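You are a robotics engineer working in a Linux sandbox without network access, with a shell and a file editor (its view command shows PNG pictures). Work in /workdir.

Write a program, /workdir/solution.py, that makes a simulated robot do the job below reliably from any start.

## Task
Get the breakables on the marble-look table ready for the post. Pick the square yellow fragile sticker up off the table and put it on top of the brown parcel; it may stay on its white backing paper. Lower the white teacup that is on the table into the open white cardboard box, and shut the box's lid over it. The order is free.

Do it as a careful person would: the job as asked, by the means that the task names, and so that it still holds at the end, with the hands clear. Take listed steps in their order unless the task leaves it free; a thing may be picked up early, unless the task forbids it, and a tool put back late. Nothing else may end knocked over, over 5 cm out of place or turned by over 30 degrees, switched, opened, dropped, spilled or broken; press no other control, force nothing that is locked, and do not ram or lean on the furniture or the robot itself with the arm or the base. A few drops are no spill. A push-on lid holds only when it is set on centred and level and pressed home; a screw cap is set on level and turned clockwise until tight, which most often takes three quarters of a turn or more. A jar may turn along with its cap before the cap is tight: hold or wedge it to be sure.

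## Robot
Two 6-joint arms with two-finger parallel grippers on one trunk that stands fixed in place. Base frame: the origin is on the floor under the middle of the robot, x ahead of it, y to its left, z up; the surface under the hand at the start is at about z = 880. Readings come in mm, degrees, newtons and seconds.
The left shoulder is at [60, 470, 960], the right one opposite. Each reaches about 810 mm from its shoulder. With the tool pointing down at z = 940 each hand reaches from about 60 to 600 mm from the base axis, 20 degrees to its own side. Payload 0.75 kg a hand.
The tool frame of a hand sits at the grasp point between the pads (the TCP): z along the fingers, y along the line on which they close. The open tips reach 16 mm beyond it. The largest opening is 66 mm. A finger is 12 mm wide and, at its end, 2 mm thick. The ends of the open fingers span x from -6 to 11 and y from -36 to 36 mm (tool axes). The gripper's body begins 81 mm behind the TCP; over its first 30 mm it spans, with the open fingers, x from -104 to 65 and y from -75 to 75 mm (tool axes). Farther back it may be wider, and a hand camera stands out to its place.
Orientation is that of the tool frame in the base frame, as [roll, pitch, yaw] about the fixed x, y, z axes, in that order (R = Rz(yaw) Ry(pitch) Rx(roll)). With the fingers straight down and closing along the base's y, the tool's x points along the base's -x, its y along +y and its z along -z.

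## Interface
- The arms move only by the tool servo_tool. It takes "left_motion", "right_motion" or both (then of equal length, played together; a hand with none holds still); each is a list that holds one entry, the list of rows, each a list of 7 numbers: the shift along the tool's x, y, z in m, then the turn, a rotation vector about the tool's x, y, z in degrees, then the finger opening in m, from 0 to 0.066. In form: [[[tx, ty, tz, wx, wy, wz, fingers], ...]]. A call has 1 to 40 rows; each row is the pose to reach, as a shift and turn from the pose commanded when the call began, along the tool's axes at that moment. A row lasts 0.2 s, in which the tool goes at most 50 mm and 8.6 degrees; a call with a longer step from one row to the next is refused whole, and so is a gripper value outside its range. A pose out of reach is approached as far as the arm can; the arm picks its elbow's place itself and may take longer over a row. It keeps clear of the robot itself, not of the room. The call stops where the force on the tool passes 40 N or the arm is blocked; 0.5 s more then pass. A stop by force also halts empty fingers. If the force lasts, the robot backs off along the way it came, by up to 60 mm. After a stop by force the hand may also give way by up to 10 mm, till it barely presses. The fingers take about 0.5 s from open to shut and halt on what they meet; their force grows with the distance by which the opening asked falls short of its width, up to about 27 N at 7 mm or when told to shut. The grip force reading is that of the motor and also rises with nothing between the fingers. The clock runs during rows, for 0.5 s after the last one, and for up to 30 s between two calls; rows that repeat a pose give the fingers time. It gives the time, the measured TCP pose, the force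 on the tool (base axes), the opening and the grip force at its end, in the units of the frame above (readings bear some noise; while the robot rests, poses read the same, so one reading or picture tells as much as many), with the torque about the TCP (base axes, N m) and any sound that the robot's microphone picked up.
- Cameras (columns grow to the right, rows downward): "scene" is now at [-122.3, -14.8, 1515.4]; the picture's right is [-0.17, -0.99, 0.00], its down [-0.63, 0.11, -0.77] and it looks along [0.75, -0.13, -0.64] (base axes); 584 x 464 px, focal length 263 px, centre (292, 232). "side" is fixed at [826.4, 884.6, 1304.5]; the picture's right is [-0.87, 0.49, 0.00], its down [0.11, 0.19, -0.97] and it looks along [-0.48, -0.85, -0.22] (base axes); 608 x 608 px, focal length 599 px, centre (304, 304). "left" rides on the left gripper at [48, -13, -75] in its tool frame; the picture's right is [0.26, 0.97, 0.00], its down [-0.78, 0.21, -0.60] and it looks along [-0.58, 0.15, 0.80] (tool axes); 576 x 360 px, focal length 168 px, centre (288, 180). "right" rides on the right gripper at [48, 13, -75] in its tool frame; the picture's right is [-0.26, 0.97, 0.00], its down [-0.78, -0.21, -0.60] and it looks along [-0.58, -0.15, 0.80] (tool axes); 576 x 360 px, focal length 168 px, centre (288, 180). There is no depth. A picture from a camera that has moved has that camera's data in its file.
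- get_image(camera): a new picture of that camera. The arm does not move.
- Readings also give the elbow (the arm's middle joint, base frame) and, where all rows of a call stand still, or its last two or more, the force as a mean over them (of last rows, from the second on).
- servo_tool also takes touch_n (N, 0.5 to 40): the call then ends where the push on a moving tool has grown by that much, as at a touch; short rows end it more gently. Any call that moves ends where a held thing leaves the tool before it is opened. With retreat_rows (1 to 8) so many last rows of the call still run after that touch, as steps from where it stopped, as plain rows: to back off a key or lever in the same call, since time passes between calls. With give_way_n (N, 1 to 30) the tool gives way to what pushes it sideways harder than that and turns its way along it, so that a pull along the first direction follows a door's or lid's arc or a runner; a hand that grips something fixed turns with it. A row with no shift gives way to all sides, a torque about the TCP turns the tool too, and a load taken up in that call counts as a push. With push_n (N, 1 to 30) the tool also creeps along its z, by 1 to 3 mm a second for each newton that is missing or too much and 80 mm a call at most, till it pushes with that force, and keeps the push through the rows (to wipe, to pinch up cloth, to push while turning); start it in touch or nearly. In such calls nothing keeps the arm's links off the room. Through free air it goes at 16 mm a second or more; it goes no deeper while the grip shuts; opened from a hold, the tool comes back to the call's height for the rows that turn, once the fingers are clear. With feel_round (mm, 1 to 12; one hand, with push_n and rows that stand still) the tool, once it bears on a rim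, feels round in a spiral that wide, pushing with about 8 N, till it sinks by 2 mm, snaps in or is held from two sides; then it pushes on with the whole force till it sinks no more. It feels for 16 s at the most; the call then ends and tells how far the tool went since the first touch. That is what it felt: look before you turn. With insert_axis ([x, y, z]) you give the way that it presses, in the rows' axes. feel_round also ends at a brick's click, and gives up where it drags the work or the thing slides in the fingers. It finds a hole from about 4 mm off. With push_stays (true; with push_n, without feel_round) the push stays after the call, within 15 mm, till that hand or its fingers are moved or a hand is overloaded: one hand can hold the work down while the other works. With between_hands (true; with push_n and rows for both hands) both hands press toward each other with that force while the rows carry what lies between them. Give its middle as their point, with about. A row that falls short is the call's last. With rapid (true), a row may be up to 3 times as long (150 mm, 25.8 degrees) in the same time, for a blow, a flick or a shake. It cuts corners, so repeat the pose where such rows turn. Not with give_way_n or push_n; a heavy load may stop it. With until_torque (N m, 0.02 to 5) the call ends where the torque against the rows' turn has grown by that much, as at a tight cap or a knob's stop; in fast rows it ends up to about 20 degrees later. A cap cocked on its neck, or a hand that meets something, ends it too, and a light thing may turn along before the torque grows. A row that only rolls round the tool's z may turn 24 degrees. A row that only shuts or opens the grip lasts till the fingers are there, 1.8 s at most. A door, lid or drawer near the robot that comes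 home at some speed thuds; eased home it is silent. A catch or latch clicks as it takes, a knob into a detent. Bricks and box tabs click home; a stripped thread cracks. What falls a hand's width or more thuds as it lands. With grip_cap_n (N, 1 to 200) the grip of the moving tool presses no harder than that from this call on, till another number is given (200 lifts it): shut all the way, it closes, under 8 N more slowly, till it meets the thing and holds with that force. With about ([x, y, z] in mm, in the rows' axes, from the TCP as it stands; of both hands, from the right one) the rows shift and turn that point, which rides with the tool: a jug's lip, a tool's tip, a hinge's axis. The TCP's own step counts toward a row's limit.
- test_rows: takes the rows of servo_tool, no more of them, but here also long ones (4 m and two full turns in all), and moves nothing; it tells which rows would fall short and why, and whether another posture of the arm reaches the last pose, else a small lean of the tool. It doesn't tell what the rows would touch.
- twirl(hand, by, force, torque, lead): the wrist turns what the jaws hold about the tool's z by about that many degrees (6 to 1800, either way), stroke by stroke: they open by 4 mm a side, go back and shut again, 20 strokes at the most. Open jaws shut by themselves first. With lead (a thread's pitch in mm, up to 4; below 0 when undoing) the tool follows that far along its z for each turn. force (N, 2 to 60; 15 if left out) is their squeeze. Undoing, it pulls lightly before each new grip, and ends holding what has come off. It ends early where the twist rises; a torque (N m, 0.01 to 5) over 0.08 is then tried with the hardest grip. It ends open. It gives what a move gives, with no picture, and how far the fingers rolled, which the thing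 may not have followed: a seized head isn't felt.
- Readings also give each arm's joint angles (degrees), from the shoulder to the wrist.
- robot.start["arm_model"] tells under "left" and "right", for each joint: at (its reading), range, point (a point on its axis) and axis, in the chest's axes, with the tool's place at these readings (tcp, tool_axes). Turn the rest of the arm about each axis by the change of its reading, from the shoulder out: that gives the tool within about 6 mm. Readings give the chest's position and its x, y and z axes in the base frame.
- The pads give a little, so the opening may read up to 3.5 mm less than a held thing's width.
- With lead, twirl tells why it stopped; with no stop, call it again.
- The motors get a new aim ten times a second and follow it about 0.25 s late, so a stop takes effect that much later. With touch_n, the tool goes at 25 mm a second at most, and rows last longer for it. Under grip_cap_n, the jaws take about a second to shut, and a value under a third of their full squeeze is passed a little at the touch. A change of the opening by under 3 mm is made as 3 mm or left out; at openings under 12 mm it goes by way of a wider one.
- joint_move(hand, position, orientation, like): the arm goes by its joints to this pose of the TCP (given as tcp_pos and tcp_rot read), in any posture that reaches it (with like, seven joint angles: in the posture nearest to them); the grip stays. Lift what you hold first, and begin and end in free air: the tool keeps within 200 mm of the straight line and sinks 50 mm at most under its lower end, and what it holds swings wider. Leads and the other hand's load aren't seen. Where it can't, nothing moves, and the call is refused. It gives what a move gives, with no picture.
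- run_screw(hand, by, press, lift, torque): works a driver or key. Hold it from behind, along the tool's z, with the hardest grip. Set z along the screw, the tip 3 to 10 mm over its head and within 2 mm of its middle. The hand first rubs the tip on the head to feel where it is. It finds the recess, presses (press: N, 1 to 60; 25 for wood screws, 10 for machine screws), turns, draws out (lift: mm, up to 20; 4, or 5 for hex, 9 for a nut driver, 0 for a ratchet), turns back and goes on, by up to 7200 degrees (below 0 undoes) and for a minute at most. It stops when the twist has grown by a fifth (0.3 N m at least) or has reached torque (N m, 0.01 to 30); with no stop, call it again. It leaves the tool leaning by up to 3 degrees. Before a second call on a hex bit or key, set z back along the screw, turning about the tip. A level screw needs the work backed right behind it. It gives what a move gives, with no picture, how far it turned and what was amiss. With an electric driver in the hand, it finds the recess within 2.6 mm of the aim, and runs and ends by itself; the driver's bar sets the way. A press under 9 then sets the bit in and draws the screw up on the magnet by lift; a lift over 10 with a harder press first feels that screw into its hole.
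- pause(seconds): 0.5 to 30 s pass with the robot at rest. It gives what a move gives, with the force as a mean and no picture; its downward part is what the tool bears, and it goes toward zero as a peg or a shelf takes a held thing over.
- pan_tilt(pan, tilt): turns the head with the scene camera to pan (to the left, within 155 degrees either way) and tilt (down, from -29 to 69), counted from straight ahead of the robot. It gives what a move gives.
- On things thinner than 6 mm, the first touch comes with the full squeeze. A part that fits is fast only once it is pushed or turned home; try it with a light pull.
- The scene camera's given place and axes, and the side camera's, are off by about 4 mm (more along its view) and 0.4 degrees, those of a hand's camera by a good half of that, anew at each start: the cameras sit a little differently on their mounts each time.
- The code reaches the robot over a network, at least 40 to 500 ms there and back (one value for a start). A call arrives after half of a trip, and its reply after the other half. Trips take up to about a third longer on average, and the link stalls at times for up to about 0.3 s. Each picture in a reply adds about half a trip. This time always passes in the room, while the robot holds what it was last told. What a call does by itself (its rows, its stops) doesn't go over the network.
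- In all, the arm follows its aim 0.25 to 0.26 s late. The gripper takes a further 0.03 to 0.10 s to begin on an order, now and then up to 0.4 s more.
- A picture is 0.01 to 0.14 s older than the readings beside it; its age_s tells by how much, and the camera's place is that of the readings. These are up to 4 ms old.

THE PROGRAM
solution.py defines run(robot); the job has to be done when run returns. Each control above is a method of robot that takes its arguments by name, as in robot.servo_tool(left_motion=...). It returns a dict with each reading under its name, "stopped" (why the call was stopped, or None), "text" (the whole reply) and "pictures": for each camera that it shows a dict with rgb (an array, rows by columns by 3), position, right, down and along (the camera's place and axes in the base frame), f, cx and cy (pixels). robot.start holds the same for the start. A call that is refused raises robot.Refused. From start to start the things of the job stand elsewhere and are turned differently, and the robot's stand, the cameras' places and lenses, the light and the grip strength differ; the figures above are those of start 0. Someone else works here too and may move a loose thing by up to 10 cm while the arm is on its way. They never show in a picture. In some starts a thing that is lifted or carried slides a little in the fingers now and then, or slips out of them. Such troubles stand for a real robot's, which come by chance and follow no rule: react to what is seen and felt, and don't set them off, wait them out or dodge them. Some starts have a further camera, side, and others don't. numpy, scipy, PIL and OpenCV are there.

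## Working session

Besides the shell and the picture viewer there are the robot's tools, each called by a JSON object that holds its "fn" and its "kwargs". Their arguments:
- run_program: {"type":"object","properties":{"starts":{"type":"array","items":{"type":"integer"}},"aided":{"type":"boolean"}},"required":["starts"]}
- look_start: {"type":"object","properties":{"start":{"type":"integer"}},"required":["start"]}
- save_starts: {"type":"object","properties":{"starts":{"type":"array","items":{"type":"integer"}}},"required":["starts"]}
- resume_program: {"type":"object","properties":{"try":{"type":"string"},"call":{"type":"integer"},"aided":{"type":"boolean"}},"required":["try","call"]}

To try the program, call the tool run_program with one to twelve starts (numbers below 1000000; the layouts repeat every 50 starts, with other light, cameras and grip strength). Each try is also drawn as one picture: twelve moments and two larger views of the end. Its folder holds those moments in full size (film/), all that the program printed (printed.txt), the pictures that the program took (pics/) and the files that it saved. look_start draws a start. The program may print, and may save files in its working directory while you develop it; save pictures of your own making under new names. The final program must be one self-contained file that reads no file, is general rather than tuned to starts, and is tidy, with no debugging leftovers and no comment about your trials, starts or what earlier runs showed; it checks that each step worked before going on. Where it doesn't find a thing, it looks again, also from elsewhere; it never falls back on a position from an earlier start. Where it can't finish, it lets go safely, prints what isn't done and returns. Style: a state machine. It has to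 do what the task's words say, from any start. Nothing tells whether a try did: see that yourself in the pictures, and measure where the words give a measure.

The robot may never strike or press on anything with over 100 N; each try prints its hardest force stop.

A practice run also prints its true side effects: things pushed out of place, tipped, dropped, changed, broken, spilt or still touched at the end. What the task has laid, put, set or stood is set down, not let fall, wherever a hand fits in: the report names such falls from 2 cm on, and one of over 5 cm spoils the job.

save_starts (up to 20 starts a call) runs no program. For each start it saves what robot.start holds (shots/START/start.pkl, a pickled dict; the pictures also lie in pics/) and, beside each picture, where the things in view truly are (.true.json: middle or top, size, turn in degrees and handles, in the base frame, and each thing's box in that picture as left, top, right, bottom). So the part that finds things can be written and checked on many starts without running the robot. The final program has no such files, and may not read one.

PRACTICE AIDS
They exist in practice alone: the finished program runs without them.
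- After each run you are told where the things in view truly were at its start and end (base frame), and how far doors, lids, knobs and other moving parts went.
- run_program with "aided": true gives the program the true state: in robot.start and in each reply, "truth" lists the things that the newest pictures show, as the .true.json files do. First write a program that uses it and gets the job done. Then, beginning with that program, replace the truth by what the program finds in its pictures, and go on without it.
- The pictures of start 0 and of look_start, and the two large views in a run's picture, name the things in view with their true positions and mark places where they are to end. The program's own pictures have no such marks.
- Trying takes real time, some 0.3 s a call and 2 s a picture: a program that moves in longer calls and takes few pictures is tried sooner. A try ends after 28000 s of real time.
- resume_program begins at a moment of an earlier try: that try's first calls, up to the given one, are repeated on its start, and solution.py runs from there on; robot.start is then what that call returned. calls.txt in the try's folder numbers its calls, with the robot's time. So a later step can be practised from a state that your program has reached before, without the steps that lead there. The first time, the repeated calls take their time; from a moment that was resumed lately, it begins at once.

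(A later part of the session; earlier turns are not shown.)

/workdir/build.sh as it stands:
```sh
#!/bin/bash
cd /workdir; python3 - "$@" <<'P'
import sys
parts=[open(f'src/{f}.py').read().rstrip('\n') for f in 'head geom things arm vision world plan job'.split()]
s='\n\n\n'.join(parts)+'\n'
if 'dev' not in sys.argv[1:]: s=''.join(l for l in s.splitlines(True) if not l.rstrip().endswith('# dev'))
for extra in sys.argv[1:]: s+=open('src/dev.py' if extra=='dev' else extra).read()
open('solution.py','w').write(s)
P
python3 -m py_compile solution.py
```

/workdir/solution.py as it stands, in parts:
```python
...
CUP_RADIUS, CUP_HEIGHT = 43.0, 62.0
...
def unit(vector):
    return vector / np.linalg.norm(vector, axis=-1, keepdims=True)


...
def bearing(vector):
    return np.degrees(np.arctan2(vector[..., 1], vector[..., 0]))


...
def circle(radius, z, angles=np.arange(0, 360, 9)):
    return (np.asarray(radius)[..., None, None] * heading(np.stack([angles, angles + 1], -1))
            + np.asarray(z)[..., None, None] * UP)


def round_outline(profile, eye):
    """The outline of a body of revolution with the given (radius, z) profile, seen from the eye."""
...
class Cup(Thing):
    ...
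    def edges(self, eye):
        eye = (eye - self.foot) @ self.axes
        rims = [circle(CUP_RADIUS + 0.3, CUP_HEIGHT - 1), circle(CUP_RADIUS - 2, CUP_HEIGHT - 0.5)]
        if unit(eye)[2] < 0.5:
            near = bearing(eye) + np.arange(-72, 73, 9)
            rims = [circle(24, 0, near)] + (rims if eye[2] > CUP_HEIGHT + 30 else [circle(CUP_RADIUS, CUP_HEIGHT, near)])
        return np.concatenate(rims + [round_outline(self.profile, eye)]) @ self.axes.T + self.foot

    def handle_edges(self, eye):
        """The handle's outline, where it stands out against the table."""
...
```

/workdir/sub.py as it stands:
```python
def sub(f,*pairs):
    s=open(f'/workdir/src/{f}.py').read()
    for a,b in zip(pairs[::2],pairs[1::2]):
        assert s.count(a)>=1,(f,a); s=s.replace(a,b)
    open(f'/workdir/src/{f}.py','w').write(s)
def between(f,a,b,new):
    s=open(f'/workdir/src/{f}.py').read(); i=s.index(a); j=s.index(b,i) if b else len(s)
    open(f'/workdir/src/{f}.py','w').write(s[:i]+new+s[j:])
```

{"fn": "run_program", "kwargs": {"starts": [503,518,517,501,510,513,519,524], "aided": true}}

```text
start 503: the program ran to its end; ended at 309 s after 174 calls; force stops 0; side effects: none; picture: runs/041_start503/film.png
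truly, at the start (base frame, mm): fragile sticker middle [550.0, 170.0, 883.0], its own corners [[598.0, 221.0, 884.0], [500.0, 216.0, 895.0], [502.0, 118.0, 884.0], [601.0, 123.0, 893.0]], 100% lying open; small parcel middle [390.0, 202.0, 927.0], turned 96.0 degrees; teacup middle [339.0, -209.0, 911.0], turned 74.0 degrees; white mailer box top [517.0, -284.0, 882.0], turned -70.0 degrees; white mailer box lid middle [595.0, -255.0, 1033.0], turned to 105.0 degrees (shut 0.0, open 115.0); mailer box middle [517.0, -284.0, 917.0], turned -70.0 degrees
truly, at the end (base frame, mm): fragile sticker middle [550.0, 170.0, 883.0], its own corners [[598.0, 221.0, 884.0], [500.0, 216.0, 895.0], [502.0, 118.0, 884.0], [601.0, 123.0, 893.0]], 100% lying open; small parcel middle [390.0, 202.0, 927.0], turned 96.0 degrees; teacup middle [526.0, -285.0, 914.0], turned -30.0 degrees; white mailer box top [517.0, -284.0, 882.0], turned -70.0 degrees; white mailer box lid middle [595.0, -255.0, 1033.0], turned to 105.0 degrees (shut 0.0, open 115.0); mailer box middle [517.0, -284.0, 917.0], turned -70.0 degrees
truly, parts that move: white mailer box lid turns from 0 (shut) to 115 (open) degrees: 105 at the start, 105 to 105 on the way, 105 at the end
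setback: test drop
setback: test drop
setback: test drop
all done

start 518: the program ran to its end; ended at 384 s after 142 calls; force stops 0; side effects: teacup was dropped, not set down; picture: runs/041_start518/film.png
truly, at the start (base frame, mm): fragile sticker middle [550.0, 20.0, 883.0], its own corners [[598.0, 71.0, 884.0], [500.0, 66.0, 895.0], [502.0, -32.0, 884.0], [601.0, -27.0, 893.0]], 100% lying open; small parcel middle [326.0, 14.0, 927.0], turned 11.0 degrees; teacup middle [291.0, -426.0, 911.0], turned 178.0 degrees; white mailer box top [558.0, -444.0, 882.0], turned 29.0 degrees; white mailer box lid middle [518.0, -371.0, 1033.0], turned to 105.0 degrees (shut 0.0, open 115.0); mailer box middle [558.0, -444.0, 917.0], turned 29.0 degrees
truly, at the end (base frame, mm): fragile sticker middle [550.0, 20.0, 883.0], its own corners [[598.0, 71.0, 884.0], [500.0, 66.0, 895.0], [502.0, -32.0, 884.0], [601.0, -27.0, 893.0]], 100% lying open; small parcel middle [326.0, 14.0, 927.0], turned 11.0 degrees; teacup middle [216.0, -296.0, 29.0], turned -162.0 degrees; white mailer box top [558.0, -444.0, 882.0], turned 29.0 degrees; white mailer box lid middle [518.0, -371.0, 1033.0], turned to 105.0 degrees (shut 0.0, open 115.0); mailer box middle [558.0, -444.0, 917.0], turned 29.0 degrees
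truly, parts that move: white mailer box lid turns from 0 (shut) to 115 (open) degrees: 105 at the start, 105 to 105 on the way, 105 at the end
setback: test drop
setback: the cup is not seen well enough
setback: the cup is not seen well enough
setback: the cup is not seen well enough
setback: the cup is not seen well enough
setback: the cup is not seen well enough
not done: the cup in the box

start 517: the program ran to its end; ended at 371 s after 182 calls; force stops 0; side effects: none; picture: runs/041_start517/film.png
truly, at the start (base frame, mm): fragile sticker middle [550.0, 70.0, 883.0], its own corners [[598.0, 121.0, 884.0], [500.0, 116.0, 895.0], [502.0, 18.0, 884.0], [601.0, 23.0, 893.0]], 100% lying open; small parcel middle [329.0, 28.0, 927.0], turned -144.0 degrees; teacup middle [350.0, -337.0, 911.0], turned 152.0 degrees; white mailer box top [594.0, -332.0, 882.0], turned -11.0 degrees; white mailer box lid middle [609.0, -251.0, 1033.0], turned to 105.0 degrees (shut 0.0, open 115.0); mailer box middle [594.0, -332.0, 917.0], turned -11.0 degrees
truly, at the end (base frame, mm): fragile sticker middle [550.0, 70.0, 883.0], its own corners [[598.0, 121.0, 884.0], [500.0, 116.0, 895.0], [502.0, 18.0, 884.0], [601.0, 23.0, 893.0]], 100% lying open; small parcel middle [329.0, 28.0, 927.0], turned -144.0 degrees; teacup middle [602.0, -335.0, 914.0], turned -49.0 degrees; white mailer box top [594.0, -332.0, 882.0], turned -11.0 degrees; white mailer box lid middle [610.0, -250.0, 1033.0], turned to 105.0 degrees (shut 0.0, open 115.0); mailer box middle [594.0, -332.0, 917.0], turned -11.0 degrees; white backing paper middle [550.0, 70.0, 883.0], its own corners [[600.0, 123.0, 885.0], [498.0, 118.0, 895.0], [500.0, 16.0, 885.0],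 [603.0, 21.0, 894.0]], 100% lying open
truly, parts that move: white mailer box lid turns from 0 (shut) to 115 (open) degrees: 105 at the start, 105 to 105 on the way, 105 at the end
setback: test drop
setback: test drop
setback: test drop
all done

start 501: the program ran to its end; ended at 322 s after 168 calls; force stops 0; side effects: none; picture: runs/041_start501/film.png
truly, at the start (base frame, mm): fragile sticker middle [500.0, 20.0, 883.0], its own corners [[548.0, 71.0, 884.0], [450.0, 66.0, 895.0], [452.0, -31.0, 884.0], [551.0, -27.0, 893.0]], 100% lying open; small parcel middle [367.0, 208.0, 927.0], turned 2.0 degrees; teacup middle [310.0, -310.0, 911.0], turned 109.0 degrees; white mailer box top [340.0, -107.0, 882.0], turned 136.0 degrees; white mailer box lid middle [283.0, -167.0, 1033.0], turned to 105.0 degrees (shut 0.0, open 115.0); mailer box middle [340.0, -107.0, 917.0], turned 136.0 degrees; white backing paper middle [500.0, 20.0, 883.0], its own corners [[550.0, 73.0, 885.0], [448.0, 68.0, 895.0], [450.0, -33.0, 885.0], [553.0, -29.0, 894.0]], 100% lying open; roll of warning tape middle [628.0, 440.0, 904.0], turned -90.0 degrees
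truly, at the end (base frame, mm): fragile sticker middle [500.0, 20.0, 883.0], its own corners [[548.0, 71.0, 884.0], [450.0, 66.0, 895.0], [452.0, -31.0, 884.0], [551.0, -27.0, 893.0]], 100% lying open; small parcel middle [367.0, 208.0, 927.0], turned 2.0 degrees; teacup middle [368.0, -91.0, 914.0], turned -3.0 degrees; white mailer box top [349.0, -96.0, 882.0], turned 143.0 degrees; white mailer box lid middle [302.0, -158.0, 1034.0], turned to 100.9 degrees (shut 0.0, open 115.0); mailer box middle [349.0, -96.0, 917.0], turned 143.0 degrees; white backing paper middle [500.0, 20.0, 883.0], its own corners [[550.0, 73.0, 885.0], [448.0, 68.0, 895.0], [450.0, -33.0, 885.0], [553.0, -29.0, 894.0]], 100% lying open; roll of warning tape middle [628.0, 440.0, 904.0], turned -90.0 degrees
truly, parts that move: white mailer box lid turns from 0 (shut) to 115 (open) degrees: 105 at the start, 100.9 to 105 on the way, 100.9 at the end
setback: test drop
setback: test drop
setback: test drop
all done

start 510: the program ran to its end; ended at 441 s after 185 calls; force stops 0; side effects: none; picture: runs/041_start510/film.png
truly, at the start (base frame, mm): fragile sticker middle [500.0, 20.0, 883.0], its own corners [[548.0, 71.0, 884.0], [450.0, 66.0, 895.0], [452.0, -31.0, 884.0], [551.0, -27.0, 893.0]], 100% lying open; small parcel middle [335.0, 83.0, 927.0], turned 171.0 degrees; teacup middle [287.0, -407.0, 911.0], turned 46.0 degrees; white mailer box top [458.0, -191.0, 882.0], turned -86.0 degrees; white mailer box lid middle [541.0, -186.0, 1033.0], turned to 105.0 degrees (shut 0.0, open 115.0); mailer box middle [458.0, -191.0, 917.0], turned -86.0 degrees
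truly, at the end (base frame, mm): fragile sticker middle [500.0, 20.0, 883.0], its own corners [[548.0, 71.0, 884.0], [450.0, 66.0, 895.0], [452.0, -31.0, 884.0], [551.0, -27.0, 893.0]], 100% lying open; small parcel middle [335.0, 83.0, 927.0], turned 171.0 degrees; teacup middle [456.0, -173.0, 914.0], turned 130.0 degrees; white mailer box lid middle [544.0, -184.0, 1033.0], turned to 105.1 degrees (shut 0.0, open 115.0); mailer box middle [461.0, -190.0, 917.0], turned -86.0 degrees; white backing paper middle [500.0, 20.0, 883.0], its own corners [[550.0, 73.0, 885.0], [448.0, 68.0, 895.0], [450.0, -34.0, 885.0], [553.0, -29.0, 894.0]], 100% lying open
truly, parts that move: white mailer box lid turns from 0 (shut) to 115 (open) degrees: 105 at the start, 105 to 105.1 on the way, 105.1 at the end
setback: test drop
setback: test drop
setback: test drop
all done

start 513: the program ran to its end; ended at 409 s after 195 calls; force stops 0; side effects: none; picture: runs/041_start513/film.png
truly, at the start (base frame, mm): fragile sticker middle [500.0, 70.0, 883.0], its own corners [[548.0, 121.0, 884.0], [450.0, 116.0, 895.0], [452.0, 19.0, 884.0], [551.0, 23.0, 893.0]], 100% lying open; small parcel middle [283.0, 135.0, 927.0], turned 73.0 degrees; teacup middle [269.0, -296.0, 911.0], turned 88.0 degrees; white mailer box top [392.0, -85.0, 882.0], turned 22.0 degrees; white mailer box lid middle [361.0, -8.0, 1033.0], turned to 105.0 degrees (shut 0.0, open 115.0); mailer box middle [392.0, -85.0, 917.0], turned 22.0 degrees; roll of warning tape middle [621.0, 490.0, 904.0], turned -90.0 degrees; white backing paper middle [500.0, 70.0, 883.0], its own corners [[550.0, 123.0, 885.0], [448.0, 118.0, 895.0], [450.0, 16.0, 885.0], [553.0, 21.0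, 894.0]], 100% lying open
truly, at the end (base frame, mm): fragile sticker middle [500.0, 70.0, 883.0], its own corners [[548.0, 121.0, 884.0], [450.0, 116.0, 895.0], [452.0, 19.0, 884.0], [551.0, 23.0, 893.0]], 100% lying open; small parcel middle [283.0, 135.0, 927.0], turned 73.0 degrees; teacup middle [387.0, -80.0, 914.0], turned 61.0 degrees; white mailer box top [389.0, -86.0, 882.0], turned 22.0 degrees; white mailer box lid middle [358.0, -9.0, 1033.0], turned to 105.1 degrees (shut 0.0, open 115.0); mailer box middle [389.0, -86.0, 917.0], turned 22.0 degrees; white backing paper middle [500.0, 70.0, 883.0], its own corners [[550.0, 123.0, 885.0], [448.0, 118.0, 895.0], [450.0, 16.0, 885.0], [553.0, 21.0, 894.0]], 100% lying open; roll of warning tape middle [621.0, 490.0, 904.0], turned -90.0 degrees
truly, parts that move: white mailer box lid turns from 0 (shut) to 115 (open) degrees: 105 at the start, 105 to 105.1 on the way, 105.1 at the end
setback: test drop
setback: test drop
setback: test drop
all done

start 519: the program ran to its end; ended at 377 s after 200 calls; force stops 0; side effects: none; picture: runs/041_start519/film.png
truly, at the start (base frame, mm): fragile sticker middle [500.0, 120.0, 883.0], its own corners [[548.0, 171.0, 884.0], [450.0, 166.0, 895.0], [452.0, 69.0, 884.0], [551.0, 73.0, 893.0]], 100% lying open; small parcel middle [306.0, 161.0, 927.0], turned 31.0 degrees; teacup middle [252.0, -241.0, 911.0], turned 148.0 degrees; white mailer box top [451.0, -124.0, 882.0], turned -10.0 degrees; white mailer box lid middle [466.0, -42.0, 1033.0], turned to 105.0 degrees (shut 0.0, open 115.0); mailer box middle [451.0, -124.0, 917.0], turned -10.0 degrees
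truly, at the end (base frame, mm): fragile sticker middle [500.0, 120.0, 883.0], its own corners [[548.0, 171.0, 884.0], [450.0, 166.0, 895.0], [452.0, 69.0, 884.0], [551.0, 73.0, 893.0]], 100% lying open; small parcel middle [306.0, 161.0, 927.0], turned 31.0 degrees; teacup middle [454.0, -119.0, 914.0], turned 30.0 degrees; white mailer box top [451.0, -124.0, 882.0], turned -10.0 degrees; white mailer box lid middle [466.0, -42.0, 1033.0], turned to 105.0 degrees (shut 0.0, open 115.0); mailer box middle [451.0, -124.0, 917.0], turned -10.0 degrees; white backing paper middle [500.0, 120.0, 883.0], its own corners [[550.0, 173.0, 885.0], [448.0, 168.0, 895.0], [450.0, 66.0, 885.0], [553.0, 71.0, 894.0]], 100% lying open
truly, parts that move: white mailer box lid turns from 0 (shut) to 115 (open) degrees: 105 at the start, 105 to 105 on the way, 105 at the end
setback: test drop
setback: test drop
setback: test drop
all done

start 524: the program ran to its end; ended at 332 s after 162 calls; force stops 0; side effects: none; picture: runs/041_start524/film.png
truly, at the start (base frame, mm): fragile sticker middle [500.0, 220.0, 883.0], its own corners [[548.0, 271.0, 884.0], [450.0, 266.0, 895.0], [452.0, 169.0, 884.0], [551.0, 173.0, 893.0]], 100% lying open; small parcel middle [324.0, 371.0, 927.0], turned 18.0 degrees; teacup middle [346.0, -175.0, 911.0], turned 87.0 degrees; white mailer box lid middle [366.0, 36.0, 1033.0], turned to 105.0 degrees (shut 0.0, open 115.0); white backing paper middle [500.0, 220.0, 883.0], its own corners [[550.0, 273.0, 885.0], [448.0, 268.0, 895.0], [450.0, 167.0, 885.0], [553.0, 171.0, 894.0]], 100% lying open; mailer box middle [449.0, 39.0, 917.0], turned 92.0 degrees
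truly, at the end (base frame, mm): fragile sticker middle [500.0, 220.0, 883.0], its own corners [[548.0, 271.0, 884.0], [450.0, 266.0, 895.0], [452.0, 169.0, 884.0], [551.0, 173.0, 893.0]], 100% lying open; small parcel middle [324.0, 371.0, 927.0], turned 18.0 degrees; teacup middle [452.0, 63.0, 914.0], turned 33.0 degrees; white mailer box top [449.0, 39.0, 882.0], turned 92.0 degrees; white mailer box lid middle [366.0, 36.0, 1033.0], turned to 105.0 degrees (shut 0.0, open 115.0); mailer box middle [449.0, 39.0, 917.0], turned 92.0 degrees; white backing paper middle [500.0, 220.0, 883.0], its own corners [[550.0, 273.0, 885.0], [448.0, 268.0, 895.0], [450.0, 167.0, 885.0], [553.0, 171.0, 894.0]], 100% lying open
truly, parts that move: white mailer box lid turns from 0 (shut) to 115 (open) degrees: 105 at the start, 105 to 105 on the way, 105 at the end
setback: test drop
setback: test drop
setback: test drop
all done
```

```bash
cd /workdir; for s in 503 518 501 510; do echo == $s; grep -E "gauge|TRUTH|state: (right_cup|take_cup)|setback" runs/041_start$s/log.txt | sed 's/array//; s/anchor.*//' | cut -c1-95 | awk '/TRUTH/{if($0==p)next; p=$0} {print}' | head -48; done
```

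```text
== 503
state: take_cup
   TRUTH c=[336,-214,935] y=68 t=3 | c=[517,-284,917] y=-70 t=0 | lid 105.0
   TRUTH c=[352,-258,911] y=63 t=0 | c=[517,-284,917] y=-70 t=0 | lid 105.0
setback: test drop
   gauge right [(0, ([ 338.2, -262.6,    0. ]))] 
   gauge right [(0, ([ 339.1, -268.9,   -0. ]))] 
state: take_cup
   TRUTH c=[349,-261,937] y=59 t=4 | c=[517,-284,917] y=-70 t=0 | lid 105.0
   TRUTH c=[330,-296,909] y=77 t=58 | c=[517,-284,917] y=-70 t=0 | lid 105.0
setback: test drop
   gauge right [(57, ([ 327.1, -295. ,    8.6]))] 
   gauge right [(57, ([ 324.6, -302. ,    5.5]))] 
state: right_cup
   TRUTH c=[293,-304,911] y=55 t=0 | c=[517,-284,917] y=-70 t=0 | lid 105.0
   gauge right [(0, ([ 281.5, -306.6,    0. ]))] 
   gauge right [(0, ([ 276.9, -308.8,    0. ]))] 
state: take_cup
   TRUTH c=[288,-307,936] y=51 t=3 | c=[517,-284,917] y=-70 t=0 | lid 105.0
   TRUTH c=[303,-251,909] y=39 t=58 | c=[517,-284,917] y=-70 t=0 | lid 105.0
setback: test drop
   gauge right [(57, ([ 286.4, -252.1,  108.7]))] 
   gauge right [(57, ([ 280.2, -256.7,  106.8]))] 
state: right_cup
   TRUTH c=[309,-288,911] y=52 t=0 | c=[517,-284,917] y=-70 t=0 | lid 105.0
   gauge right [(0, ([ 289.5, -296.6,    0. ]))] 
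   gauge right [(0, ([ 294.4, -293. ,    0. ]))] 
state: take_cup
   TRUTH c=[312,-290,937] y=57 t=5 | c=[517,-284,917] y=-70 t=0 | lid 105.0
   TRUTH c=[524,-283,1018] y=-30 t=6 | c=[517,-284,917] y=-70 t=0 | lid 105.0
   TRUTH c=[525,-283,916] y=-29 t=3 | c=[517,-284,917] y=-70 t=0 | lid 105.0
   TRUTH c=[526,-285,914] y=-30 t=0 | c=[517,-284,917] y=-70 t=0 | lid 105.0
== 518
state: take_cup
   TRUTH c=[289,-426,938] y=178 t=5 | c=[558,-444,917] y=29 t=0 | lid 105.0
   TRUTH c=[216,-296,29] y=-162 t=58 | c=[558,-444,917] y=29 t=0 | lid 105.0
setback: test drop
   gauge right [] 
   gauge right [] 
   gauge right [(57, ([ 453.4, -208.9,  312.7]))] 
   gauge right [] 
   TRUTH c=[558,-444,917] y=29 t=0 | lid 105.0
   gauge right [] 
   gauge right [] 
setback: the cup is not seen well enough
   gauge None [(57, ([184.5, 395.1, 358.7]))] 
   gauge right [] 
   TRUTH lid 105.0
   gauge right [] 
   gauge right [] 
   TRUTH c=[216,-296,29] y=-162 t=58 | lid 105.0
   gauge right [] 
   TRUTH lid 105.0
   gauge right [(57, ([211.1, 236.7,   4.9]))] 
   gauge right [] 
setback: the cup is not seen well enough
   gauge None [] 
   TRUTH c=[558,-444,917] y=29 t=0 | lid 105.0
   gauge None [] 
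   gauge None [] 
   gauge None [(57, ([ 179.3, -306. ,   -2.2]))] 
   gauge right [] 
   TRUTH c=[216,-296,29] y=-162 t=58 | c=[558,-444,917] y=29 t=0 | lid 105.0
   gauge right [] 
   gauge right [(57, ([ 223.3, -322.3,    2.1]))] 
   TRUTH lid 105.0
   gauge right [] 
   gauge right [] 
   TRUTH c=[558,-444,917] y=29 t=0 | lid 105.0
   gauge right [] 
setback: the cup is not seen well enough
   gauge None [] 
   gauge None [] 
   gauge None [] 
   gauge None [(57, ([182.6, 402.3, 357.8]))] 
   gauge right [] 
   TRUTH lid 105.0
   gauge right [] 
   gauge right [] 
   gauge right [(57, ([205.9, 351. ,   1.4]))] 
   gauge right [] 
== 501
state: take_cup
   TRUTH c=[307,-309,938] y=110 t=5 | c=[340,-107,917] y=136 t=0 | lid 105.0
   TRUTH c=[328,-335,911] y=107 t=0 | c=[345,-98,917] y=140 t=0 | lid 102.2
setback: test drop
   gauge right [(0, ([ 331.5, -349.6,    0. ]))] 
   TRUTH c=[328,-335,911] y=107 t=0 | c=[349,-96,917] y=143 t=0 | lid 100.9
   gauge right [(0, ([ 327.6, -342.8,   -0. ]))] 
state: take_cup
   TRUTH c=[329,-331,938] y=104 t=4 | c=[349,-96,917] y=143 t=0 | lid 100.9
   TRUTH c=[296,-287,911] y=94 t=0 | c=[349,-96,917] y=143 t=0 | lid 100.9
setback: test drop
   gauge right [(0, ([ 295.8, -304.6,    0. ]))] 
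   gauge right [(0, ([ 300.7, -304.4,   -0. ]))] 
state: take_cup
   TRUTH c=[294,-290,935] y=91 t=5 | c=[349,-96,917] y=143 t=0 | lid 100.9
   TRUTH c=[298,-244,909] y=72 t=58 | c=[349,-96,917] y=143 t=0 | lid 100.9
setback: test drop
   gauge right [(57, ([ 294.2, -258. ,  142.2]))] 
   gauge right [(57, ([ 290.6, -254.7,  141.5]))] 
state: right_cup
   TRUTH c=[318,-268,911] y=92 t=0 | c=[349,-96,917] y=143 t=0 | lid 100.9
   gauge right [(0, ([ 317.2, -280.8,    0. ]))] 
   gauge right [(0, ([ 317. , -284.1,   -0. ]))] 
state: take_cup
   TRUTH c=[318,-271,936] y=88 t=7 | c=[349,-96,917] y=143 t=0 | lid 100.9
   TRUTH c=[372,-89,1018] y=-5 t=4 | c=[349,-96,917] y=143 t=0 | lid 100.9
   TRUTH c=[369,-92,915] y=-3 t=3 | c=[349,-96,917] y=143 t=0 | lid 100.9
   TRUTH c=[368,-91,914] y=-3 t=0 | c=[349,-96,917] y=143 t=0 | lid 100.9
== 510
state: take_cup
   TRUTH c=[288,-407,937] y=42 t=5 | c=[458,-191,917] y=-86 t=0 | lid 105.0
   TRUTH c=[351,-370,909] y=72 t=58 | c=[458,-191,917] y=-86 t=0 | lid 105.0
setback: test drop
   gauge right [(57, ([ 349.3, -377.5,  361.7]))] 
   gauge right [(57, ([ 352.9, -380.9,    8. ]))] 
state: right_cup
   TRUTH c=[317,-375,911] y=42 t=0 | c=[458,-191,917] y=-86 t=0 | lid 105.0
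   gauge right [(0, ([ 311.2, -384.4,    0. ]))] 
   gauge right [(0, ([ 308.1, -384.5,    0. ]))] 
state: take_cup
   TRUTH c=[320,-374,940] y=40 t=5 | c=[458,-191,917] y=-86 t=0 | lid 105.0
   TRUTH c=[330,-309,911] y=38 t=0 | c=[459,-191,917] y=-86 t=0 | lid 105.0
setback: test drop
   gauge right [(0, ([ 320.5, -319.2,    0. ]))] 
   gauge right [(0, ([ 324.4, -318.2,    0. ]))] 
state: take_cup
   TRUTH c=[331,-308,938] y=35 t=4 | c=[459,-191,917] y=-86 t=0 | lid 105.0
   TRUTH c=[361,-318,909] y=14 t=58 | c=[459,-191,917] y=-86 t=0 | lid 105.0
setback: test drop
   gauge right [(57, ([ 355.8, -327.2,  308.8]))] 
   gauge right [] 
   gauge right [(57, ([ 361.6, -335.2,  132. ]))] 
   gauge right [(57, ([ 350. , -324.1,  308.7]))] 
state: right_cup
   TRUTH c=[337,-294,911] y=-18 t=0 | c=[459,-191,917] y=-86 t=0 | lid 105.0
   gauge right [(0, ([ 326.9, -294.3,    0. ]))] 
   gauge right [(0, ([ 330.1, -290.3,    0. ]))] 
state: take_cup
   TRUTH c=[335,-293,935] y=-22 t=3 | c=[459,-191,917] y=-86 t=0 | lid 105.0
   TRUTH c=[448,-176,1016] y=132 t=6 | c=[459,-191,917] y=-86 t=0 | lid 105.0
   TRUTH c=[457,-173,915] y=130 t=1 | c=[461,-190,917] y=-86 t=0 | lid 105.0
   TRUTH c=[456,-173,914] y=130 t=0 | c=[461,-190,917] y=-86 t=0 | lid 105.1
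```

```bash
cd /workdir && awk '/state: take_cup/{f=1} f{print; n++} n>62{exit}' runs/041_start501/log.txt | cut -c1-190 | grep -v "sight scene \(parcel\|tape\|sticker\)"
```

```text
state: take_cup
descent [ 60.   -0.3  -0.8  14.4   0.9 146.1   4.9]
  [r t: 41.4] n=43 p=[ 279.  -317.1  997.3] c=[-0.9  0.  -6. ] q=[ 36.  -7. 110.  -2.  74. 137.] F=[1.2 0.7 6.3] w=29.9  
   sight right cup [ 316.6 -320.3  110. ] score 0.93 share 0.77 err [2.4 2.  0. ] chg [-0.1 -0.1  0.4  0.   0.1  0.1] 0.0s
   sight right box NONE [ 340.  -107.1  136.2]
   sight scene box [ 340.6 -105.1  135.8] score 0.78 share 1.00 err [ 0.6  2.  -0.4] chg 0 0.0s
  [r t: 43.1] n=4 p=[ 276.  -315.6  970.6] c=[-0.9 -0.5 -4.7] q=[ 37.  -5. 114.  -2.  69. 138.] F=[ 2.7 -0.4  7.5] w=29.9  
   sight right cup [ 316.2 -320.3  110. ] score 0.88 share 0.71 err [2. 2. 0.] chg [-0.1  0.2  0.  -0.1  0.  -0. ] 0.1s
   sight right box NONE [ 340.  -107.1  136.2]
   sight scene box [ 340.6 -105.   135.9] score 0.79 share 1.00 err [ 0.6  2.1 -0.4] chg 0 0.0s
  [r t: 44.5] n=1 p=[ 275.6 -315.2  965. ] c=[-0.5 -1.  -4.6] q=[ 37.  -5. 114.  -2.  68. 138.] F=[2.2 0.  7.4] w=29.9  
  [r t: 45.7] n=3 p=[ 275.5 -314.2  953.4] c=[-0.9 -1.5 -4.6] q=[ 38.  -4. 116.  -3.  66. 138.] F=[2.5 0.4 7.2] w=29.9  
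  [r t: 46.9] n=3 p=[ 275.7 -313.9  943.7] c=[-1.2 -2.  -5.1] q=[ 37.  -3. 117.  -2.  64. 138.] F=[0.9 1.  7.2] w=29.9  
  [r t: 48.1] n=3 p=[ 274.9 -314.4  938.3] c=[-0.6 -1.4 -5.1] q=[ 37.  -3. 118.  -2.  63. 138.] F=[ 1.2 -0.3  6.6] w=29.9  
  [r t: 49.3] n=3 p=[ 275.6 -314.5  934.6] c=[-0.5 -1.9 -4.8] q=[ 37.  -2. 118.  -2.  62. 138.] F=[1.7 1.  7.2] w=29.9  
  [r t: 50.5] n=3 p=[ 276.1 -314.4  932.2] c=[-1.  -2.1 -5.4] q=[ 37.  -2. 118.  -2.  61. 138.] F=[2.1 1.8 8.1] w=29.9  
  [r t: 52.1] n=4 p=[ 276.2 -315.1  931.2] c=[-1.2 -1.4 -4.4] q=[ 37.  -2. 119.  -2.  61. 138.] F=[-1.2  0.9  6.4] w=3.9  
  [r t: 54.1] n=7 p=[ 274.6 -315.5  961. ] c=[3.  2.1 7.7] q=[ 37.  -5. 115.  -2.  67. 138.] F=[ -0.8   0.6 -10.9] w=3.2  
   TRUTH c=[307,-309,938] y=110 t=5 | c=[340,-107,917] y=136 t=0 | lid 105.0
state: carry_cup
  [r t: 56.2] n=7 p=[ 316.4 -305.9  997.1] c=[2.3 1.  1.2] q=[ 41.  20.  85. -13. 103. 142.] F=[-10.5 -11.2  -6. ] w=3.5  
  [r t: 58.4] n=4 p=[ 316.8 -305.9  997.4] c=[1.9 1.  0.9] q=[ 41.  21.  85. -13. 104. 142.] F=[-4.4 -2.6 -2.5] w=6.7  
  [r t: 60.0] n=4 p=[ 316.7 -306.   997.4] c=[2.  1.1 0.9] q=[ 41.  21.  85. -13. 104. 142.] F=[ 0.  -0.1 -1.2] w=0.0  
   TRUTH c=[328,-335,911] y=107 t=0 | c=[345,-98,917] y=140 t=0 | lid 102.2
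setback: test drop
state: recover
  [r t: 61.0] n=1 p=[ 315.6 -306.5  998.1] c=[ 0.6  0.5 -0.4] q=[ 41.  21.  85. -13. 104. 142.] F=[-5.6 -7.1 -3.3] w=0.0  
the cup has slipped out of the fingers
  [r t: 63.0] n=4 p=[ 315.6 -306.6  998.3] c=[ 0.6  0.6 -0.6] q=[ 41.  21.  85. -13. 104. 142.] F=[-4.3 -2.1 -1.8] w=16.1  
  [r t: 65.0] n=7 p=[ 316.  -306.8 1049.2] c=[ 0.2 -0.3  9. ] q=[ 41.  19.  77. -14. 114. 140.] F=[-0.9 -1.6 -8.6] w=16.1  
state: survey
  [r t: 70.0] n=22 p=[ 277.7 -471.7 1200.6] c=[-2.6  2.7  6.7] q=[ -1.  -9.  72.   1. 117.  -1.] F=[ 0.4  1.2 -8.3] w=63.9  
   sight scene box [353.2 -91.4 142.8] score 0.64 share 1.00 err [ 4.2  4.6 -0.3] chg 0 0.0s
state: choose
state: find_box
state: find_fallen_cup
  [r t: 72.9] n=9 p=[ 351.4 -331.8 1125.1] c=[ 1.4  2.4 -4.5] q=[ 25.   5.  73.  -0. 102.  -2.] F=[ 1.6 -1.3  6.2] w=63.9  
   gauge right [(0, array([ 331.5, -349.6,    0. ]))] anchor [ 348.8 -317.9  110. ] 0.9s
   TRUTH c=[328,-335,911] y=107 t=0 | c=[349,-96,917] y=143 t=0 | lid 100.9
  [r t: 78.7] n=20 p=[ 284.4 -395.6 1096.8] c=[-0.7  1.8  0.1] q=[ -4. -24. 108.  26.  82.  56.] F=[ 9.3 -0.1  7.9] w=63.9  
   gauge right [(0, array([ 327.6, -342.8,   -0. ]))] anchor [ 348.8 -317.9  110. ] 0.8s
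   TRUTH c=[328,-335,911] y=107 t=0 | c=[349,-96,917] y=143 t=0 | lid 100.9
state: find_box
  [r t: 83.8] n=16 p=[ 272.6 -147.1 1231. ] c=[ 1.   4.  -1.7] q=[ 58.  16.  39.  -2. 109. 126.] F=[ -8.4 -14.  -20.4] w=63.9  
   sight right box* [356.  -71.9 144.1] score 0.82 share 1.00 err [ 7.  24.1  1. ] chg [ 0.  -0.  -0.2  1.7 -2.3  0.6] 0.2s
   sight right parcel NONE [367. 208.   2.]
   sight right cup [ 334.2 -332.9   -0. ] score 0.89 share 1.00 err [ 2.4 14.6 -0. ] chg [-0.1 -0.5  0.2 -0.5  0.6  1.6] 0.0s
   sight right sticker [504.9  26.8 136.1] score 0.88 share 1.00 err [ 4.9  6.8 -1.2] chg [-0.  -0.9  0.7 -0.1  0.9  0.3] 0.0s
   sight scene cup [ 332.9 -341.    -0. ] score 0.82 share 1.00 err [ 1.1  6.5 -0. ] chg 0 0.0s
state: find_handle
  [r t: 88.2] n=15 p=[ 320.3 -353.5 1056.6] c=[-0.5 -0.8  1.5] q=[24. -3. 95.  0. 88. 88.] F=[11.1  6.5  5.9] w=63.9  
```

```bash
cd /workdir && python3 - <<'P'
from sub import *
sub('things','''        if unit(eye)[2] < 0.5:
            near = bearing(eye) + np.arange(-72, 73, 9)
            rims = [circle(24, 0, near)] + (rims if eye[2] > CUP_HEIGHT + 30 else [circle(CUP_RADIUS, CUP_HEIGHT, near)])
        return np.concatenate(rims + [round_outline(self.profile, eye)]) @ self.axes.T + self.foot
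''','''        near = bearing(eye) + np.arange(-72, 73, 9)
        rings = rims if eye[2] > CUP_HEIGHT + 30 else [circle(CUP_RADIUS, CUP_HEIGHT, near)]
        rings += [circle(self.profile[0, 0], 0, near)] * int(unit(eye)[2] < 0.5)
        return np.concatenate(rings + [round_outline(self.profile, eye)]) @ self.axes.T + self.foot
''')
P
./build.sh && awk 'length>120' solution.py; cp solution.py final_v3.py; timeout 500 python3 sim.py -3 0 2>&1 | cut -c1-160 | tail -12; ./build.sh dev
```

```text
finished 3
```

{"fn": "run_program", "kwargs": {"starts": [507,602,604,605,606,609,611,612,614,615,616,620], "aided": true}}

```text
start 507: the program ran to its end; ended at 222 s after 122 calls; force stops 0; side effects: none; picture: runs/042_start507/film.png
truly, at the start (base frame, mm): fragile sticker middle [500.0, 70.0, 883.0], its own corners [[548.0, 121.0, 884.0], [450.0, 116.0, 895.0], [452.0, 19.0, 884.0], [551.0, 23.0, 893.0]], 100% lying open; small parcel middle [450.0, 275.0, 927.0], turned 85.0 degrees; teacup middle [301.0, -147.0, 911.0], turned -175.0 degrees; white mailer box top [504.0, -251.0, 882.0], turned 165.0 degrees; white mailer box lid middle [483.0, -331.0, 1033.0], turned to 105.0 degrees (shut 0.0, open 115.0); mailer box middle [504.0, -251.0, 917.0], turned 165.0 degrees
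truly, at the end (base frame, mm): fragile sticker middle [452.0, 274.0, 977.0], its own corners [[499.0, 325.0, 981.0], [406.0, 318.0, 991.0], [405.0, 222.0, 980.0], [504.0, 228.0, 986.0]], 100% lying open; small parcel middle [448.0, 276.0, 927.0], turned 85.0 degrees; white mailer box lid middle [508.0, -237.0, 953.0], turned to -0.0 degrees (shut 0.0, open 115.0); white backing paper middle [452.0, 274.0, 977.0], its own corners [[501.0, 327.0, 982.0], [405.0, 320.0, 993.0], [403.0, 220.0, 980.0], [506.0, 226.0, 986.0]], 100% lying open; mailer box middle [505.0, -250.0, 917.0], turned 165.0 degrees
truly, parts that move: white mailer box lid turns from 0 (shut) to 115 (open) degrees: 105 at the start, -0 to 105 on the way, -0 at the end
all done

start 602: the program ran to its end; ended at 210 s after 120 calls; force stops 0; side effects: none; picture: runs/042_start602/film.png
truly, at the start (base frame, mm): fragile sticker middle [500.0, -30.0, 883.0], its own corners [[548.0, 21.0, 884.0], [450.0, 16.0, 895.0], [452.0, -81.0, 884.0], [551.0, -77.0, 893.0]], 100% lying open; small parcel middle [446.0, -169.0, 927.0], turned -73.0 degrees; teacup middle [267.0, -344.0, 911.0], turned 32.0 degrees; white mailer box top [573.0, -469.0, 882.0], turned 5.0 degrees; white mailer box lid middle [565.0, -386.0, 1033.0], turned to 105.0 degrees (shut 0.0, open 115.0)
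truly, at the end (base frame, mm): fragile sticker middle [447.0, -174.0, 977.0], its own corners [[478.0, -111.0, 979.0], [386.0, -144.0, 988.0], [416.0, -237.0, 979.0], [509.0, -204.0, 987.0]], 100% lying open; small parcel middle [446.0, -169.0, 927.0], turned -73.0 degrees; white mailer box lid middle [576.0, -482.0, 953.0], turned to -0.0 degrees (shut 0.0, open 115.0); white backing paper middle [447.0, -174.0, 977.0], its own corners [[480.0, -108.0, 980.0], [384.0, -143.0, 989.0], [415.0, -240.0, 979.0], [512.0, -205.0, 988.0]], 100% lying open; mailer box middle [575.0, -468.0, 917.0], turned 5.0 degrees
truly, parts that move: white mailer box lid turns from 0 (shut) to 115 (open) degrees: 105 at the start, -0 to 105.1 on the way, -0 at the end
all done

start 604: the program ran to its end; ended at 280 s after 139 calls; force stops 0; side effects: none; picture: runs/042_start604/film.png
truly, at the start (base frame, mm): fragile sticker middle [550.0, 20.0, 883.0], its own corners [[598.0, 71.0, 884.0], [500.0, 66.0, 895.0], [502.0, -31.0, 884.0], [601.0, -27.0, 893.0]], 100% lying open; small parcel middle [389.0, 98.0, 927.0], turned -159.0 degrees; teacup middle [307.0, -373.0, 911.0], turned 171.0 degrees; white mailer box top [542.0, -324.0, 882.0], turned 134.0 degrees; white mailer box lid middle [482.0, -382.0, 1033.0], turned to 105.0 degrees (shut 0.0, open 115.0); mailer box middle [542.0, -324.0, 917.0], turned 134.0 degrees
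truly, at the end (base frame, mm): fragile sticker middle [391.0, 103.0, 977.0], its own corners [[456.0, 75.0, 978.0], [414.0, 158.0, 999.0], [327.0, 131.0, 979.0], [364.0, 40.0, 988.0]], 100% lying open; small parcel middle [389.0, 98.0, 927.0], turned -159.0 degrees; white mailer box lid middle [552.0, -314.0, 953.0], turned to -0.0 degrees (shut 0.0, open 115.0); mailer box middle [542.0, -324.0, 917.0], turned 134.0 degrees; white backing paper middle [391.0, 103.0, 978.0], its own corners [[459.0, 74.0, 979.0], [415.0, 159.0, 1001.0], [324.0, 132.0, 979.0], [363.0, 37.0, 989.0]], 100% lying open
truly, parts that move: white mailer box lid turns from 0 (shut) to 115 (open) degrees: 105 at the start, -0 to 105 on the way, -0 at the end
all done

start 605: the program ran to its end; ended at 229 s after 135 calls; force stops 0; side effects: none; picture: runs/042_start605/film.png
truly, at the start (base frame, mm): fragile sticker middle [500.0, 220.0, 883.0], its own corners [[548.0, 271.0, 884.0], [450.0, 266.0, 895.0], [452.0, 169.0, 884.0], [551.0, 173.0, 893.0]], 100% lying open; small parcel middle [305.0, 327.0, 927.0], turned -137.0 degrees; teacup middle [268.0, -207.0, 911.0], turned -68.0 degrees; white mailer box top [409.0, -24.0, 882.0], turned -114.0 degrees; white mailer box lid middle [485.0, -58.0, 1033.0], turned to 105.0 degrees (shut 0.0, open 115.0); mailer box middle [409.0, -24.0, 917.0], turned -114.0 degrees; white backing paper middle [500.0, 220.0, 883.0], its own corners [[550.0, 273.0, 885.0], [448.0, 268.0, 895.0], [450.0, 167.0, 885.0], [553.0, 171.0, 894.0]], 100% lying open
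truly, at the end (base frame, mm): fragile sticker middle [309.0, 334.0, 978.0], its own corners [[379.0, 331.0, 979.0], [310.0, 394.0, 998.0], [238.0, 338.0, 979.0], [306.0, 266.0, 988.0]], 100% lying open; small parcel middle [307.0, 325.0, 927.0], turned -138.0 degrees; white mailer box lid middle [398.0, -17.0, 953.0], turned to -0.0 degrees (shut 0.0, open 115.0); white backing paper middle [309.0, 334.0, 978.0], its own corners [[382.0, 331.0, 979.0], [309.0, 395.0, 1001.0], [236.0, 338.0, 979.0], [306.0, 263.0, 989.0]], 100% lying open
truly, parts that move: white mailer box lid turns from 0 (shut) to 115 (open) degrees: 105 at the start, -0 to 105 on the way, -0 at the end
all done

start 606: the program ran to its end; ended at 368 s after 195 calls; force stops 0; side effects: none; picture: runs/042_start606/film.png
truly, at the start (base frame, mm): fragile sticker middle [550.0, 20.0, 883.0], its own corners [[598.0, 71.0, 884.0], [500.0, 66.0, 895.0], [502.0, -32.0, 884.0], [601.0, -27.0, 893.0]], 100% lying open; small parcel middle [408.0, -30.0, 927.0], turned -159.0 degrees; teacup middle [368.0, -424.0, 911.0], turned -178.0 degrees; white mailer box top [636.0, -252.0, 882.0], turned 22.0 degrees; white mailer box lid middle [605.0, -175.0, 1033.0], turned to 105.0 degrees (shut 0.0, open 115.0); mailer box middle [636.0, -252.0, 917.0], turned 22.0 degrees
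truly, at the end (base frame, mm): fragile sticker middle [419.0, -31.0, 977.0], its own corners [[488.0, -21.0, 981.0], [407.0, 33.0, 992.0], [349.0, -41.0, 979.0], [429.0, -99.0, 986.0]], 100% lying open; small parcel middle [408.0, -30.0, 927.0], turned -159.0 degrees; white mailer box lid middle [643.0, -264.0, 953.0], turned to -0.0 degrees (shut 0.0, open 115.0)
truly, parts that move: white mailer box lid turns from 0 (shut) to 115 (open) degrees: 105 at the start, -0 to 105 on the way, -0 at the end
setback: the right arm met something on its way
setback: the sticker is not seen well enough
all done

start 609: the program ran to its end; ended at 262 s after 153 calls; force stops 0; side effects: none; picture: runs/042_start609/film.png
truly, at the start (base frame, mm): fragile sticker middle [500.0, -30.0, 883.0], its own corners [[548.0, 21.0, 884.0], [450.0, 16.0, 895.0], [452.0, -81.0, 884.0], [551.0, -77.0, 893.0]], 100% lying open; small parcel middle [424.0, 135.0, 927.0], turned -125.0 degrees; teacup middle [282.0, -360.0, 911.0], turned 69.0 degrees; white mailer box top [504.0, -232.0, 882.0], turned -26.0 degrees; white mailer box lid middle [540.0, -157.0, 1033.0], turned to 105.0 degrees (shut 0.0, open 115.0); mailer box middle [504.0, -232.0, 917.0], turned -26.0 degrees; white backing paper middle [500.0, -30.0, 883.0], its own corners [[550.0, 23.0, 885.0], [448.0, 18.0, 895.0], [450.0, -83.0, 885.0], [553.0, -79.0, 894.0]], 100% lying open
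truly, at the end (base frame, mm): fragile sticker middle [416.0, 134.0, 978.0], its own corners [[406.0, 204.0, 979.0], [357.0, 125.0, 1000.0], [424.0, 64.0, 979.0], [484.0, 143.0, 987.0]], 100% lying open; small parcel middle [423.0, 135.0, 927.0], turned -125.0 degrees; white mailer box lid middle [501.0, -245.0, 953.0], turned to -0.0 degrees (shut 0.0, open 115.0); white backing paper middle [416.0, 134.0, 978.0], its own corners [[406.0, 206.0, 979.0], [356.0, 125.0, 1002.0], [425.0, 61.0, 979.0], [486.0, 144.0, 988.0]], 100% lying open; mailer box middle [507.0, -233.0, 917.0], turned -24.0 degrees
truly, parts that move: white mailer box lid turns from 0 (shut) to 115 (open) degrees: 105 at the start, -0 to 105.1 on the way, -0 at the end
all done

start 611: the program ran to its end; ended at 259 s after 158 calls; force stops 0; side effects: none; picture: runs/042_start611/film.png
truly, at the start (base frame, mm): fragile sticker middle [500.0, 20.0, 883.0], its own corners [[548.0, 71.0, 884.0], [450.0, 66.0, 895.0], [452.0, -31.0, 884.0], [551.0, -27.0, 893.0]], 100% lying open; small parcel middle [303.0, 19.0, 927.0], turned 92.0 degrees; teacup middle [303.0, -369.0, 911.0], turned -144.0 degrees; white mailer box top [609.0, -332.0, 882.0], turned -64.0 degrees; white mailer box lid middle [683.0, -295.0, 1033.0], turned to 105.0 degrees (shut 0.0, open 115.0); mailer box middle [609.0, -332.0, 917.0], turned -64.0 degrees
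truly, at the end (base frame, mm): fragile sticker middle [304.0, 23.0, 978.0], its own corners [[356.0, -25.0, 978.0], [343.0, 67.0, 1000.0], [253.0, 71.0, 978.0], [258.0, -28.0, 987.0]], 100% lying open; small parcel middle [305.0, 19.0, 927.0], turned 92.0 degrees; white mailer box lid middle [599.0, -337.0, 953.0], turned to -0.0 degrees (shut 0.0, open 115.0)
truly, parts that move: white mailer box lid turns from 0 (shut) to 115 (open) degrees: 105 at the start, -0 to 105 on the way, -0 at the end
all done

start 612: the program ran to its end; ended at 230 s after 118 calls; force stops 2, the hardest at 40 N; side effects: none; picture: runs/042_start612/film.png
truly, at the start (base frame, mm): fragile sticker middle [500.0, 120.0, 883.0], its own corners [[548.0, 171.0, 884.0], [450.0, 166.0, 895.0], [452.0, 69.0, 884.0], [551.0, 73.0, 893.0]], 100% lying open; small parcel middle [392.0, 313.0, 927.0], turned -110.0 degrees; teacup middle [273.0, -261.0, 911.0], turned 75.0 degrees; white mailer box lid middle [443.0, -88.0, 1033.0], turned to 105.0 degrees (shut 0.0, open 115.0)
truly, at the end (base frame, mm): fragile sticker middle [402.0, 317.0, 978.0], its own corners [[393.0, 387.0, 980.0], [337.0, 308.0, 993.0], [412.0, 247.0, 978.0], [471.0, 327.0, 984.0]], 100% lying open; small parcel middle [393.0, 313.0, 927.0], turned -110.0 degrees; white mailer box lid middle [522.0, -42.0, 953.0], turned to -0.0 degrees (shut 0.0, open 115.0); white backing paper middle [402.0, 317.0, 978.0], its own corners [[393.0, 389.0, 981.0], [335.0, 307.0, 994.0], [412.0, 245.0, 978.0], [474.0, 327.0, 985.0]], 100% lying open
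truly, parts that move: white mailer box lid turns from 0 (shut) to 115 (open) degrees: 105 at the start, -0 to 105.3 on the way, -0 at the end
all done

start 614: the program ran to its end; ended at 246 s after 119 calls; force stops 0; side effects: none; picture: runs/042_start614/film.png
truly, at the start (base frame, mm): fragile sticker middle [500.0, -30.0, 883.0], its own corners [[548.0, 21.0, 884.0], [450.0, 16.0, 895.0], [452.0, -81.0, 884.0], [551.0, -77.0, 893.0]], 100% lying open; small parcel middle [319.0, -136.0, 927.0], turned 105.0 degrees; teacup middle [323.0, -375.0, 911.0], turned 169.0 degrees; white mailer box top [547.0, -484.0, 882.0], turned 3.0 degrees; white mailer box lid middle [542.0, -401.0, 1033.0], turned to 105.0 degrees (shut 0.0, open 115.0); mailer box middle [547.0, -484.0, 917.0], turned 3.0 degrees
truly, at the end (base frame, mm): fragile sticker middle [327.0, -136.0, 977.0], its own corners [[358.0, -73.0, 980.0], [268.0, -106.0, 990.0], [295.0, -199.0, 979.0], [388.0, -167.0, 987.0]], 100% lying open; small parcel middle [318.0, -135.0, 927.0], turned 105.0 degrees; white mailer box lid middle [551.0, -497.0, 953.0], turned to -0.0 degrees (shut 0.0, open 115.0); mailer box middle [550.0, -483.0, 917.0], turned 3.0 degrees; white backing paper middle [327.0, -136.0, 977.0], its own corners [[360.0, -71.0, 980.0], [266.0, -105.0, 992.0], [293.0, -201.0, 979.0], [391.0, -168.0, 988.0]], 100% lying open
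truly, parts that move: white mailer box lid turns from 0 (shut) to 115 (open) degrees: 105 at the start, 0 to 105.1 on the way, -0 at the end
all done

start 615: the program ran to its end; ended at 226 s after 134 calls; force stops 0; side effects: none; picture: runs/042_start615/film.png
truly, at the start (base frame, mm): fragile sticker middle [500.0, 220.0, 883.0], its own corners [[548.0, 271.0, 884.0], [450.0, 266.0, 895.0], [452.0, 169.0, 884.0], [551.0, 173.0, 893.0]], 100% lying open; small parcel middle [341.0, 202.0, 927.0], turned -40.0 degrees; teacup middle [263.0, -233.0, 911.0], turned 81.0 degrees; white mailer box lid middle [476.0, -97.0, 1033.0], turned to 105.0 degrees (shut 0.0, open 115.0); white backing paper middle [500.0, 220.0, 883.0], its own corners [[550.0, 273.0, 885.0], [448.0, 268.0, 895.0], [450.0, 167.0, 885.0], [553.0, 171.0, 894.0]], 100% lying open
truly, at the end (base frame, mm): fragile sticker middle [331.0, 207.0, 982.0], its own corners [[400.0, 211.0, 994.0], [323.0, 272.0, 987.0], [261.0, 202.0, 974.0], [333.0, 139.0, 1000.0]], 100% lying open; small parcel middle [343.0, 197.0, 927.0], turned -39.0 degrees; white mailer box lid middle [571.0, -118.0, 953.0], turned to -0.0 degrees (shut 0.0, open 115.0); white backing paper middle [331.0, 207.0, 982.0], its own corners [[403.0, 211.0, 995.0], [323.0, 274.0, 989.0], [258.0, 202.0, 974.0], [333.0, 137.0, 1001.0]], 100% lying open
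truly, parts that move: white mailer box lid turns from 0 (shut) to 115 (open) degrees: 105 at the start, -0 to 105 on the way, -0 at the end
all done

start 616: the program ran to its end; ended at 225 s after 115 calls; force stops 0; side effects: none; picture: runs/042_start616/film.png
truly, at the start (base frame, mm): fragile sticker middle [500.0, -30.0, 883.0], its own corners [[548.0, 21.0, 884.0], [450.0, 16.0, 895.0], [452.0, -81.0, 884.0], [551.0, -77.0, 893.0]], 100% lying open; small parcel middle [294.0, -62.0, 927.0], turned 121.0 degrees; teacup middle [402.0, -527.0, 911.0], turned -82.0 degrees; white mailer box top [499.0, -266.0, 882.0], turned -9.0 degrees; white mailer box lid middle [513.0, -184.0, 1033.0], turned to 105.0 degrees (shut 0.0, open 115.0); mailer box middle [499.0, -266.0, 917.0], turned -9.0 degrees
truly, at the end (base frame, mm): fragile sticker middle [298.0, -67.0, 977.0], its own corners [[366.0, -83.0, 981.0], [312.0, -1.0, 990.0], [230.0, -50.0, 979.0], [282.0, -134.0, 986.0]], 100% lying open; small parcel middle [294.0, -64.0, 927.0], turned 121.0 degrees; white mailer box lid middle [497.0, -280.0, 953.0], turned to -0.0 degrees (shut 0.0, open 115.0); mailer box middle [499.0, -266.0, 917.0], turned -9.0 degrees
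truly, parts that move: white mailer box lid turns from 0 (shut) to 115 (open) degrees: 105 at the start, -0 to 105 on the way, -0 at the end
all done

start 620: the program ran to its end; ended at 238 s after 117 calls; force stops 0; side effects: none; picture: runs/042_start620/film.png
truly, at the start (base frame, mm): fragile sticker middle [550.0, 70.0, 883.0], its own corners [[598.0, 121.0, 884.0], [500.0, 116.0, 895.0], [502.0, 19.0, 884.0], [601.0, 23.0, 893.0]], 100% lying open; small parcel middle [404.0, -76.0, 927.0], turned 108.0 degrees; teacup middle [364.0, -289.0, 911.0], turned 34.0 degrees; white mailer box top [558.0, -368.0, 882.0], turned -145.0 degrees; white mailer box lid middle [605.0, -436.0, 1033.0], turned to 105.0 degrees (shut 0.0, open 115.0); mailer box middle [558.0, -368.0, 917.0], turned -145.0 degrees
truly, at the end (base frame, mm): fragile sticker middle [401.0, -81.0, 977.0], its own corners [[471.0, -73.0, 984.0], [389.0, -17.0, 992.0], [332.0, -90.0, 979.0], [410.0, -150.0, 984.0]], 100% lying open; small parcel middle [405.0, -76.0, 927.0], turned 108.0 degrees; white mailer box lid middle [551.0, -356.0, 953.0], turned to -0.0 degrees (shut 0.0, open 115.0); mailer box middle [559.0, -368.0, 917.0], turned -145.0 degrees
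truly, parts that move: white mailer box lid turns from 0 (shut) to 115 (open) degrees: 105 at the start, -0 to 105 on the way, -0 at the end
all done
```

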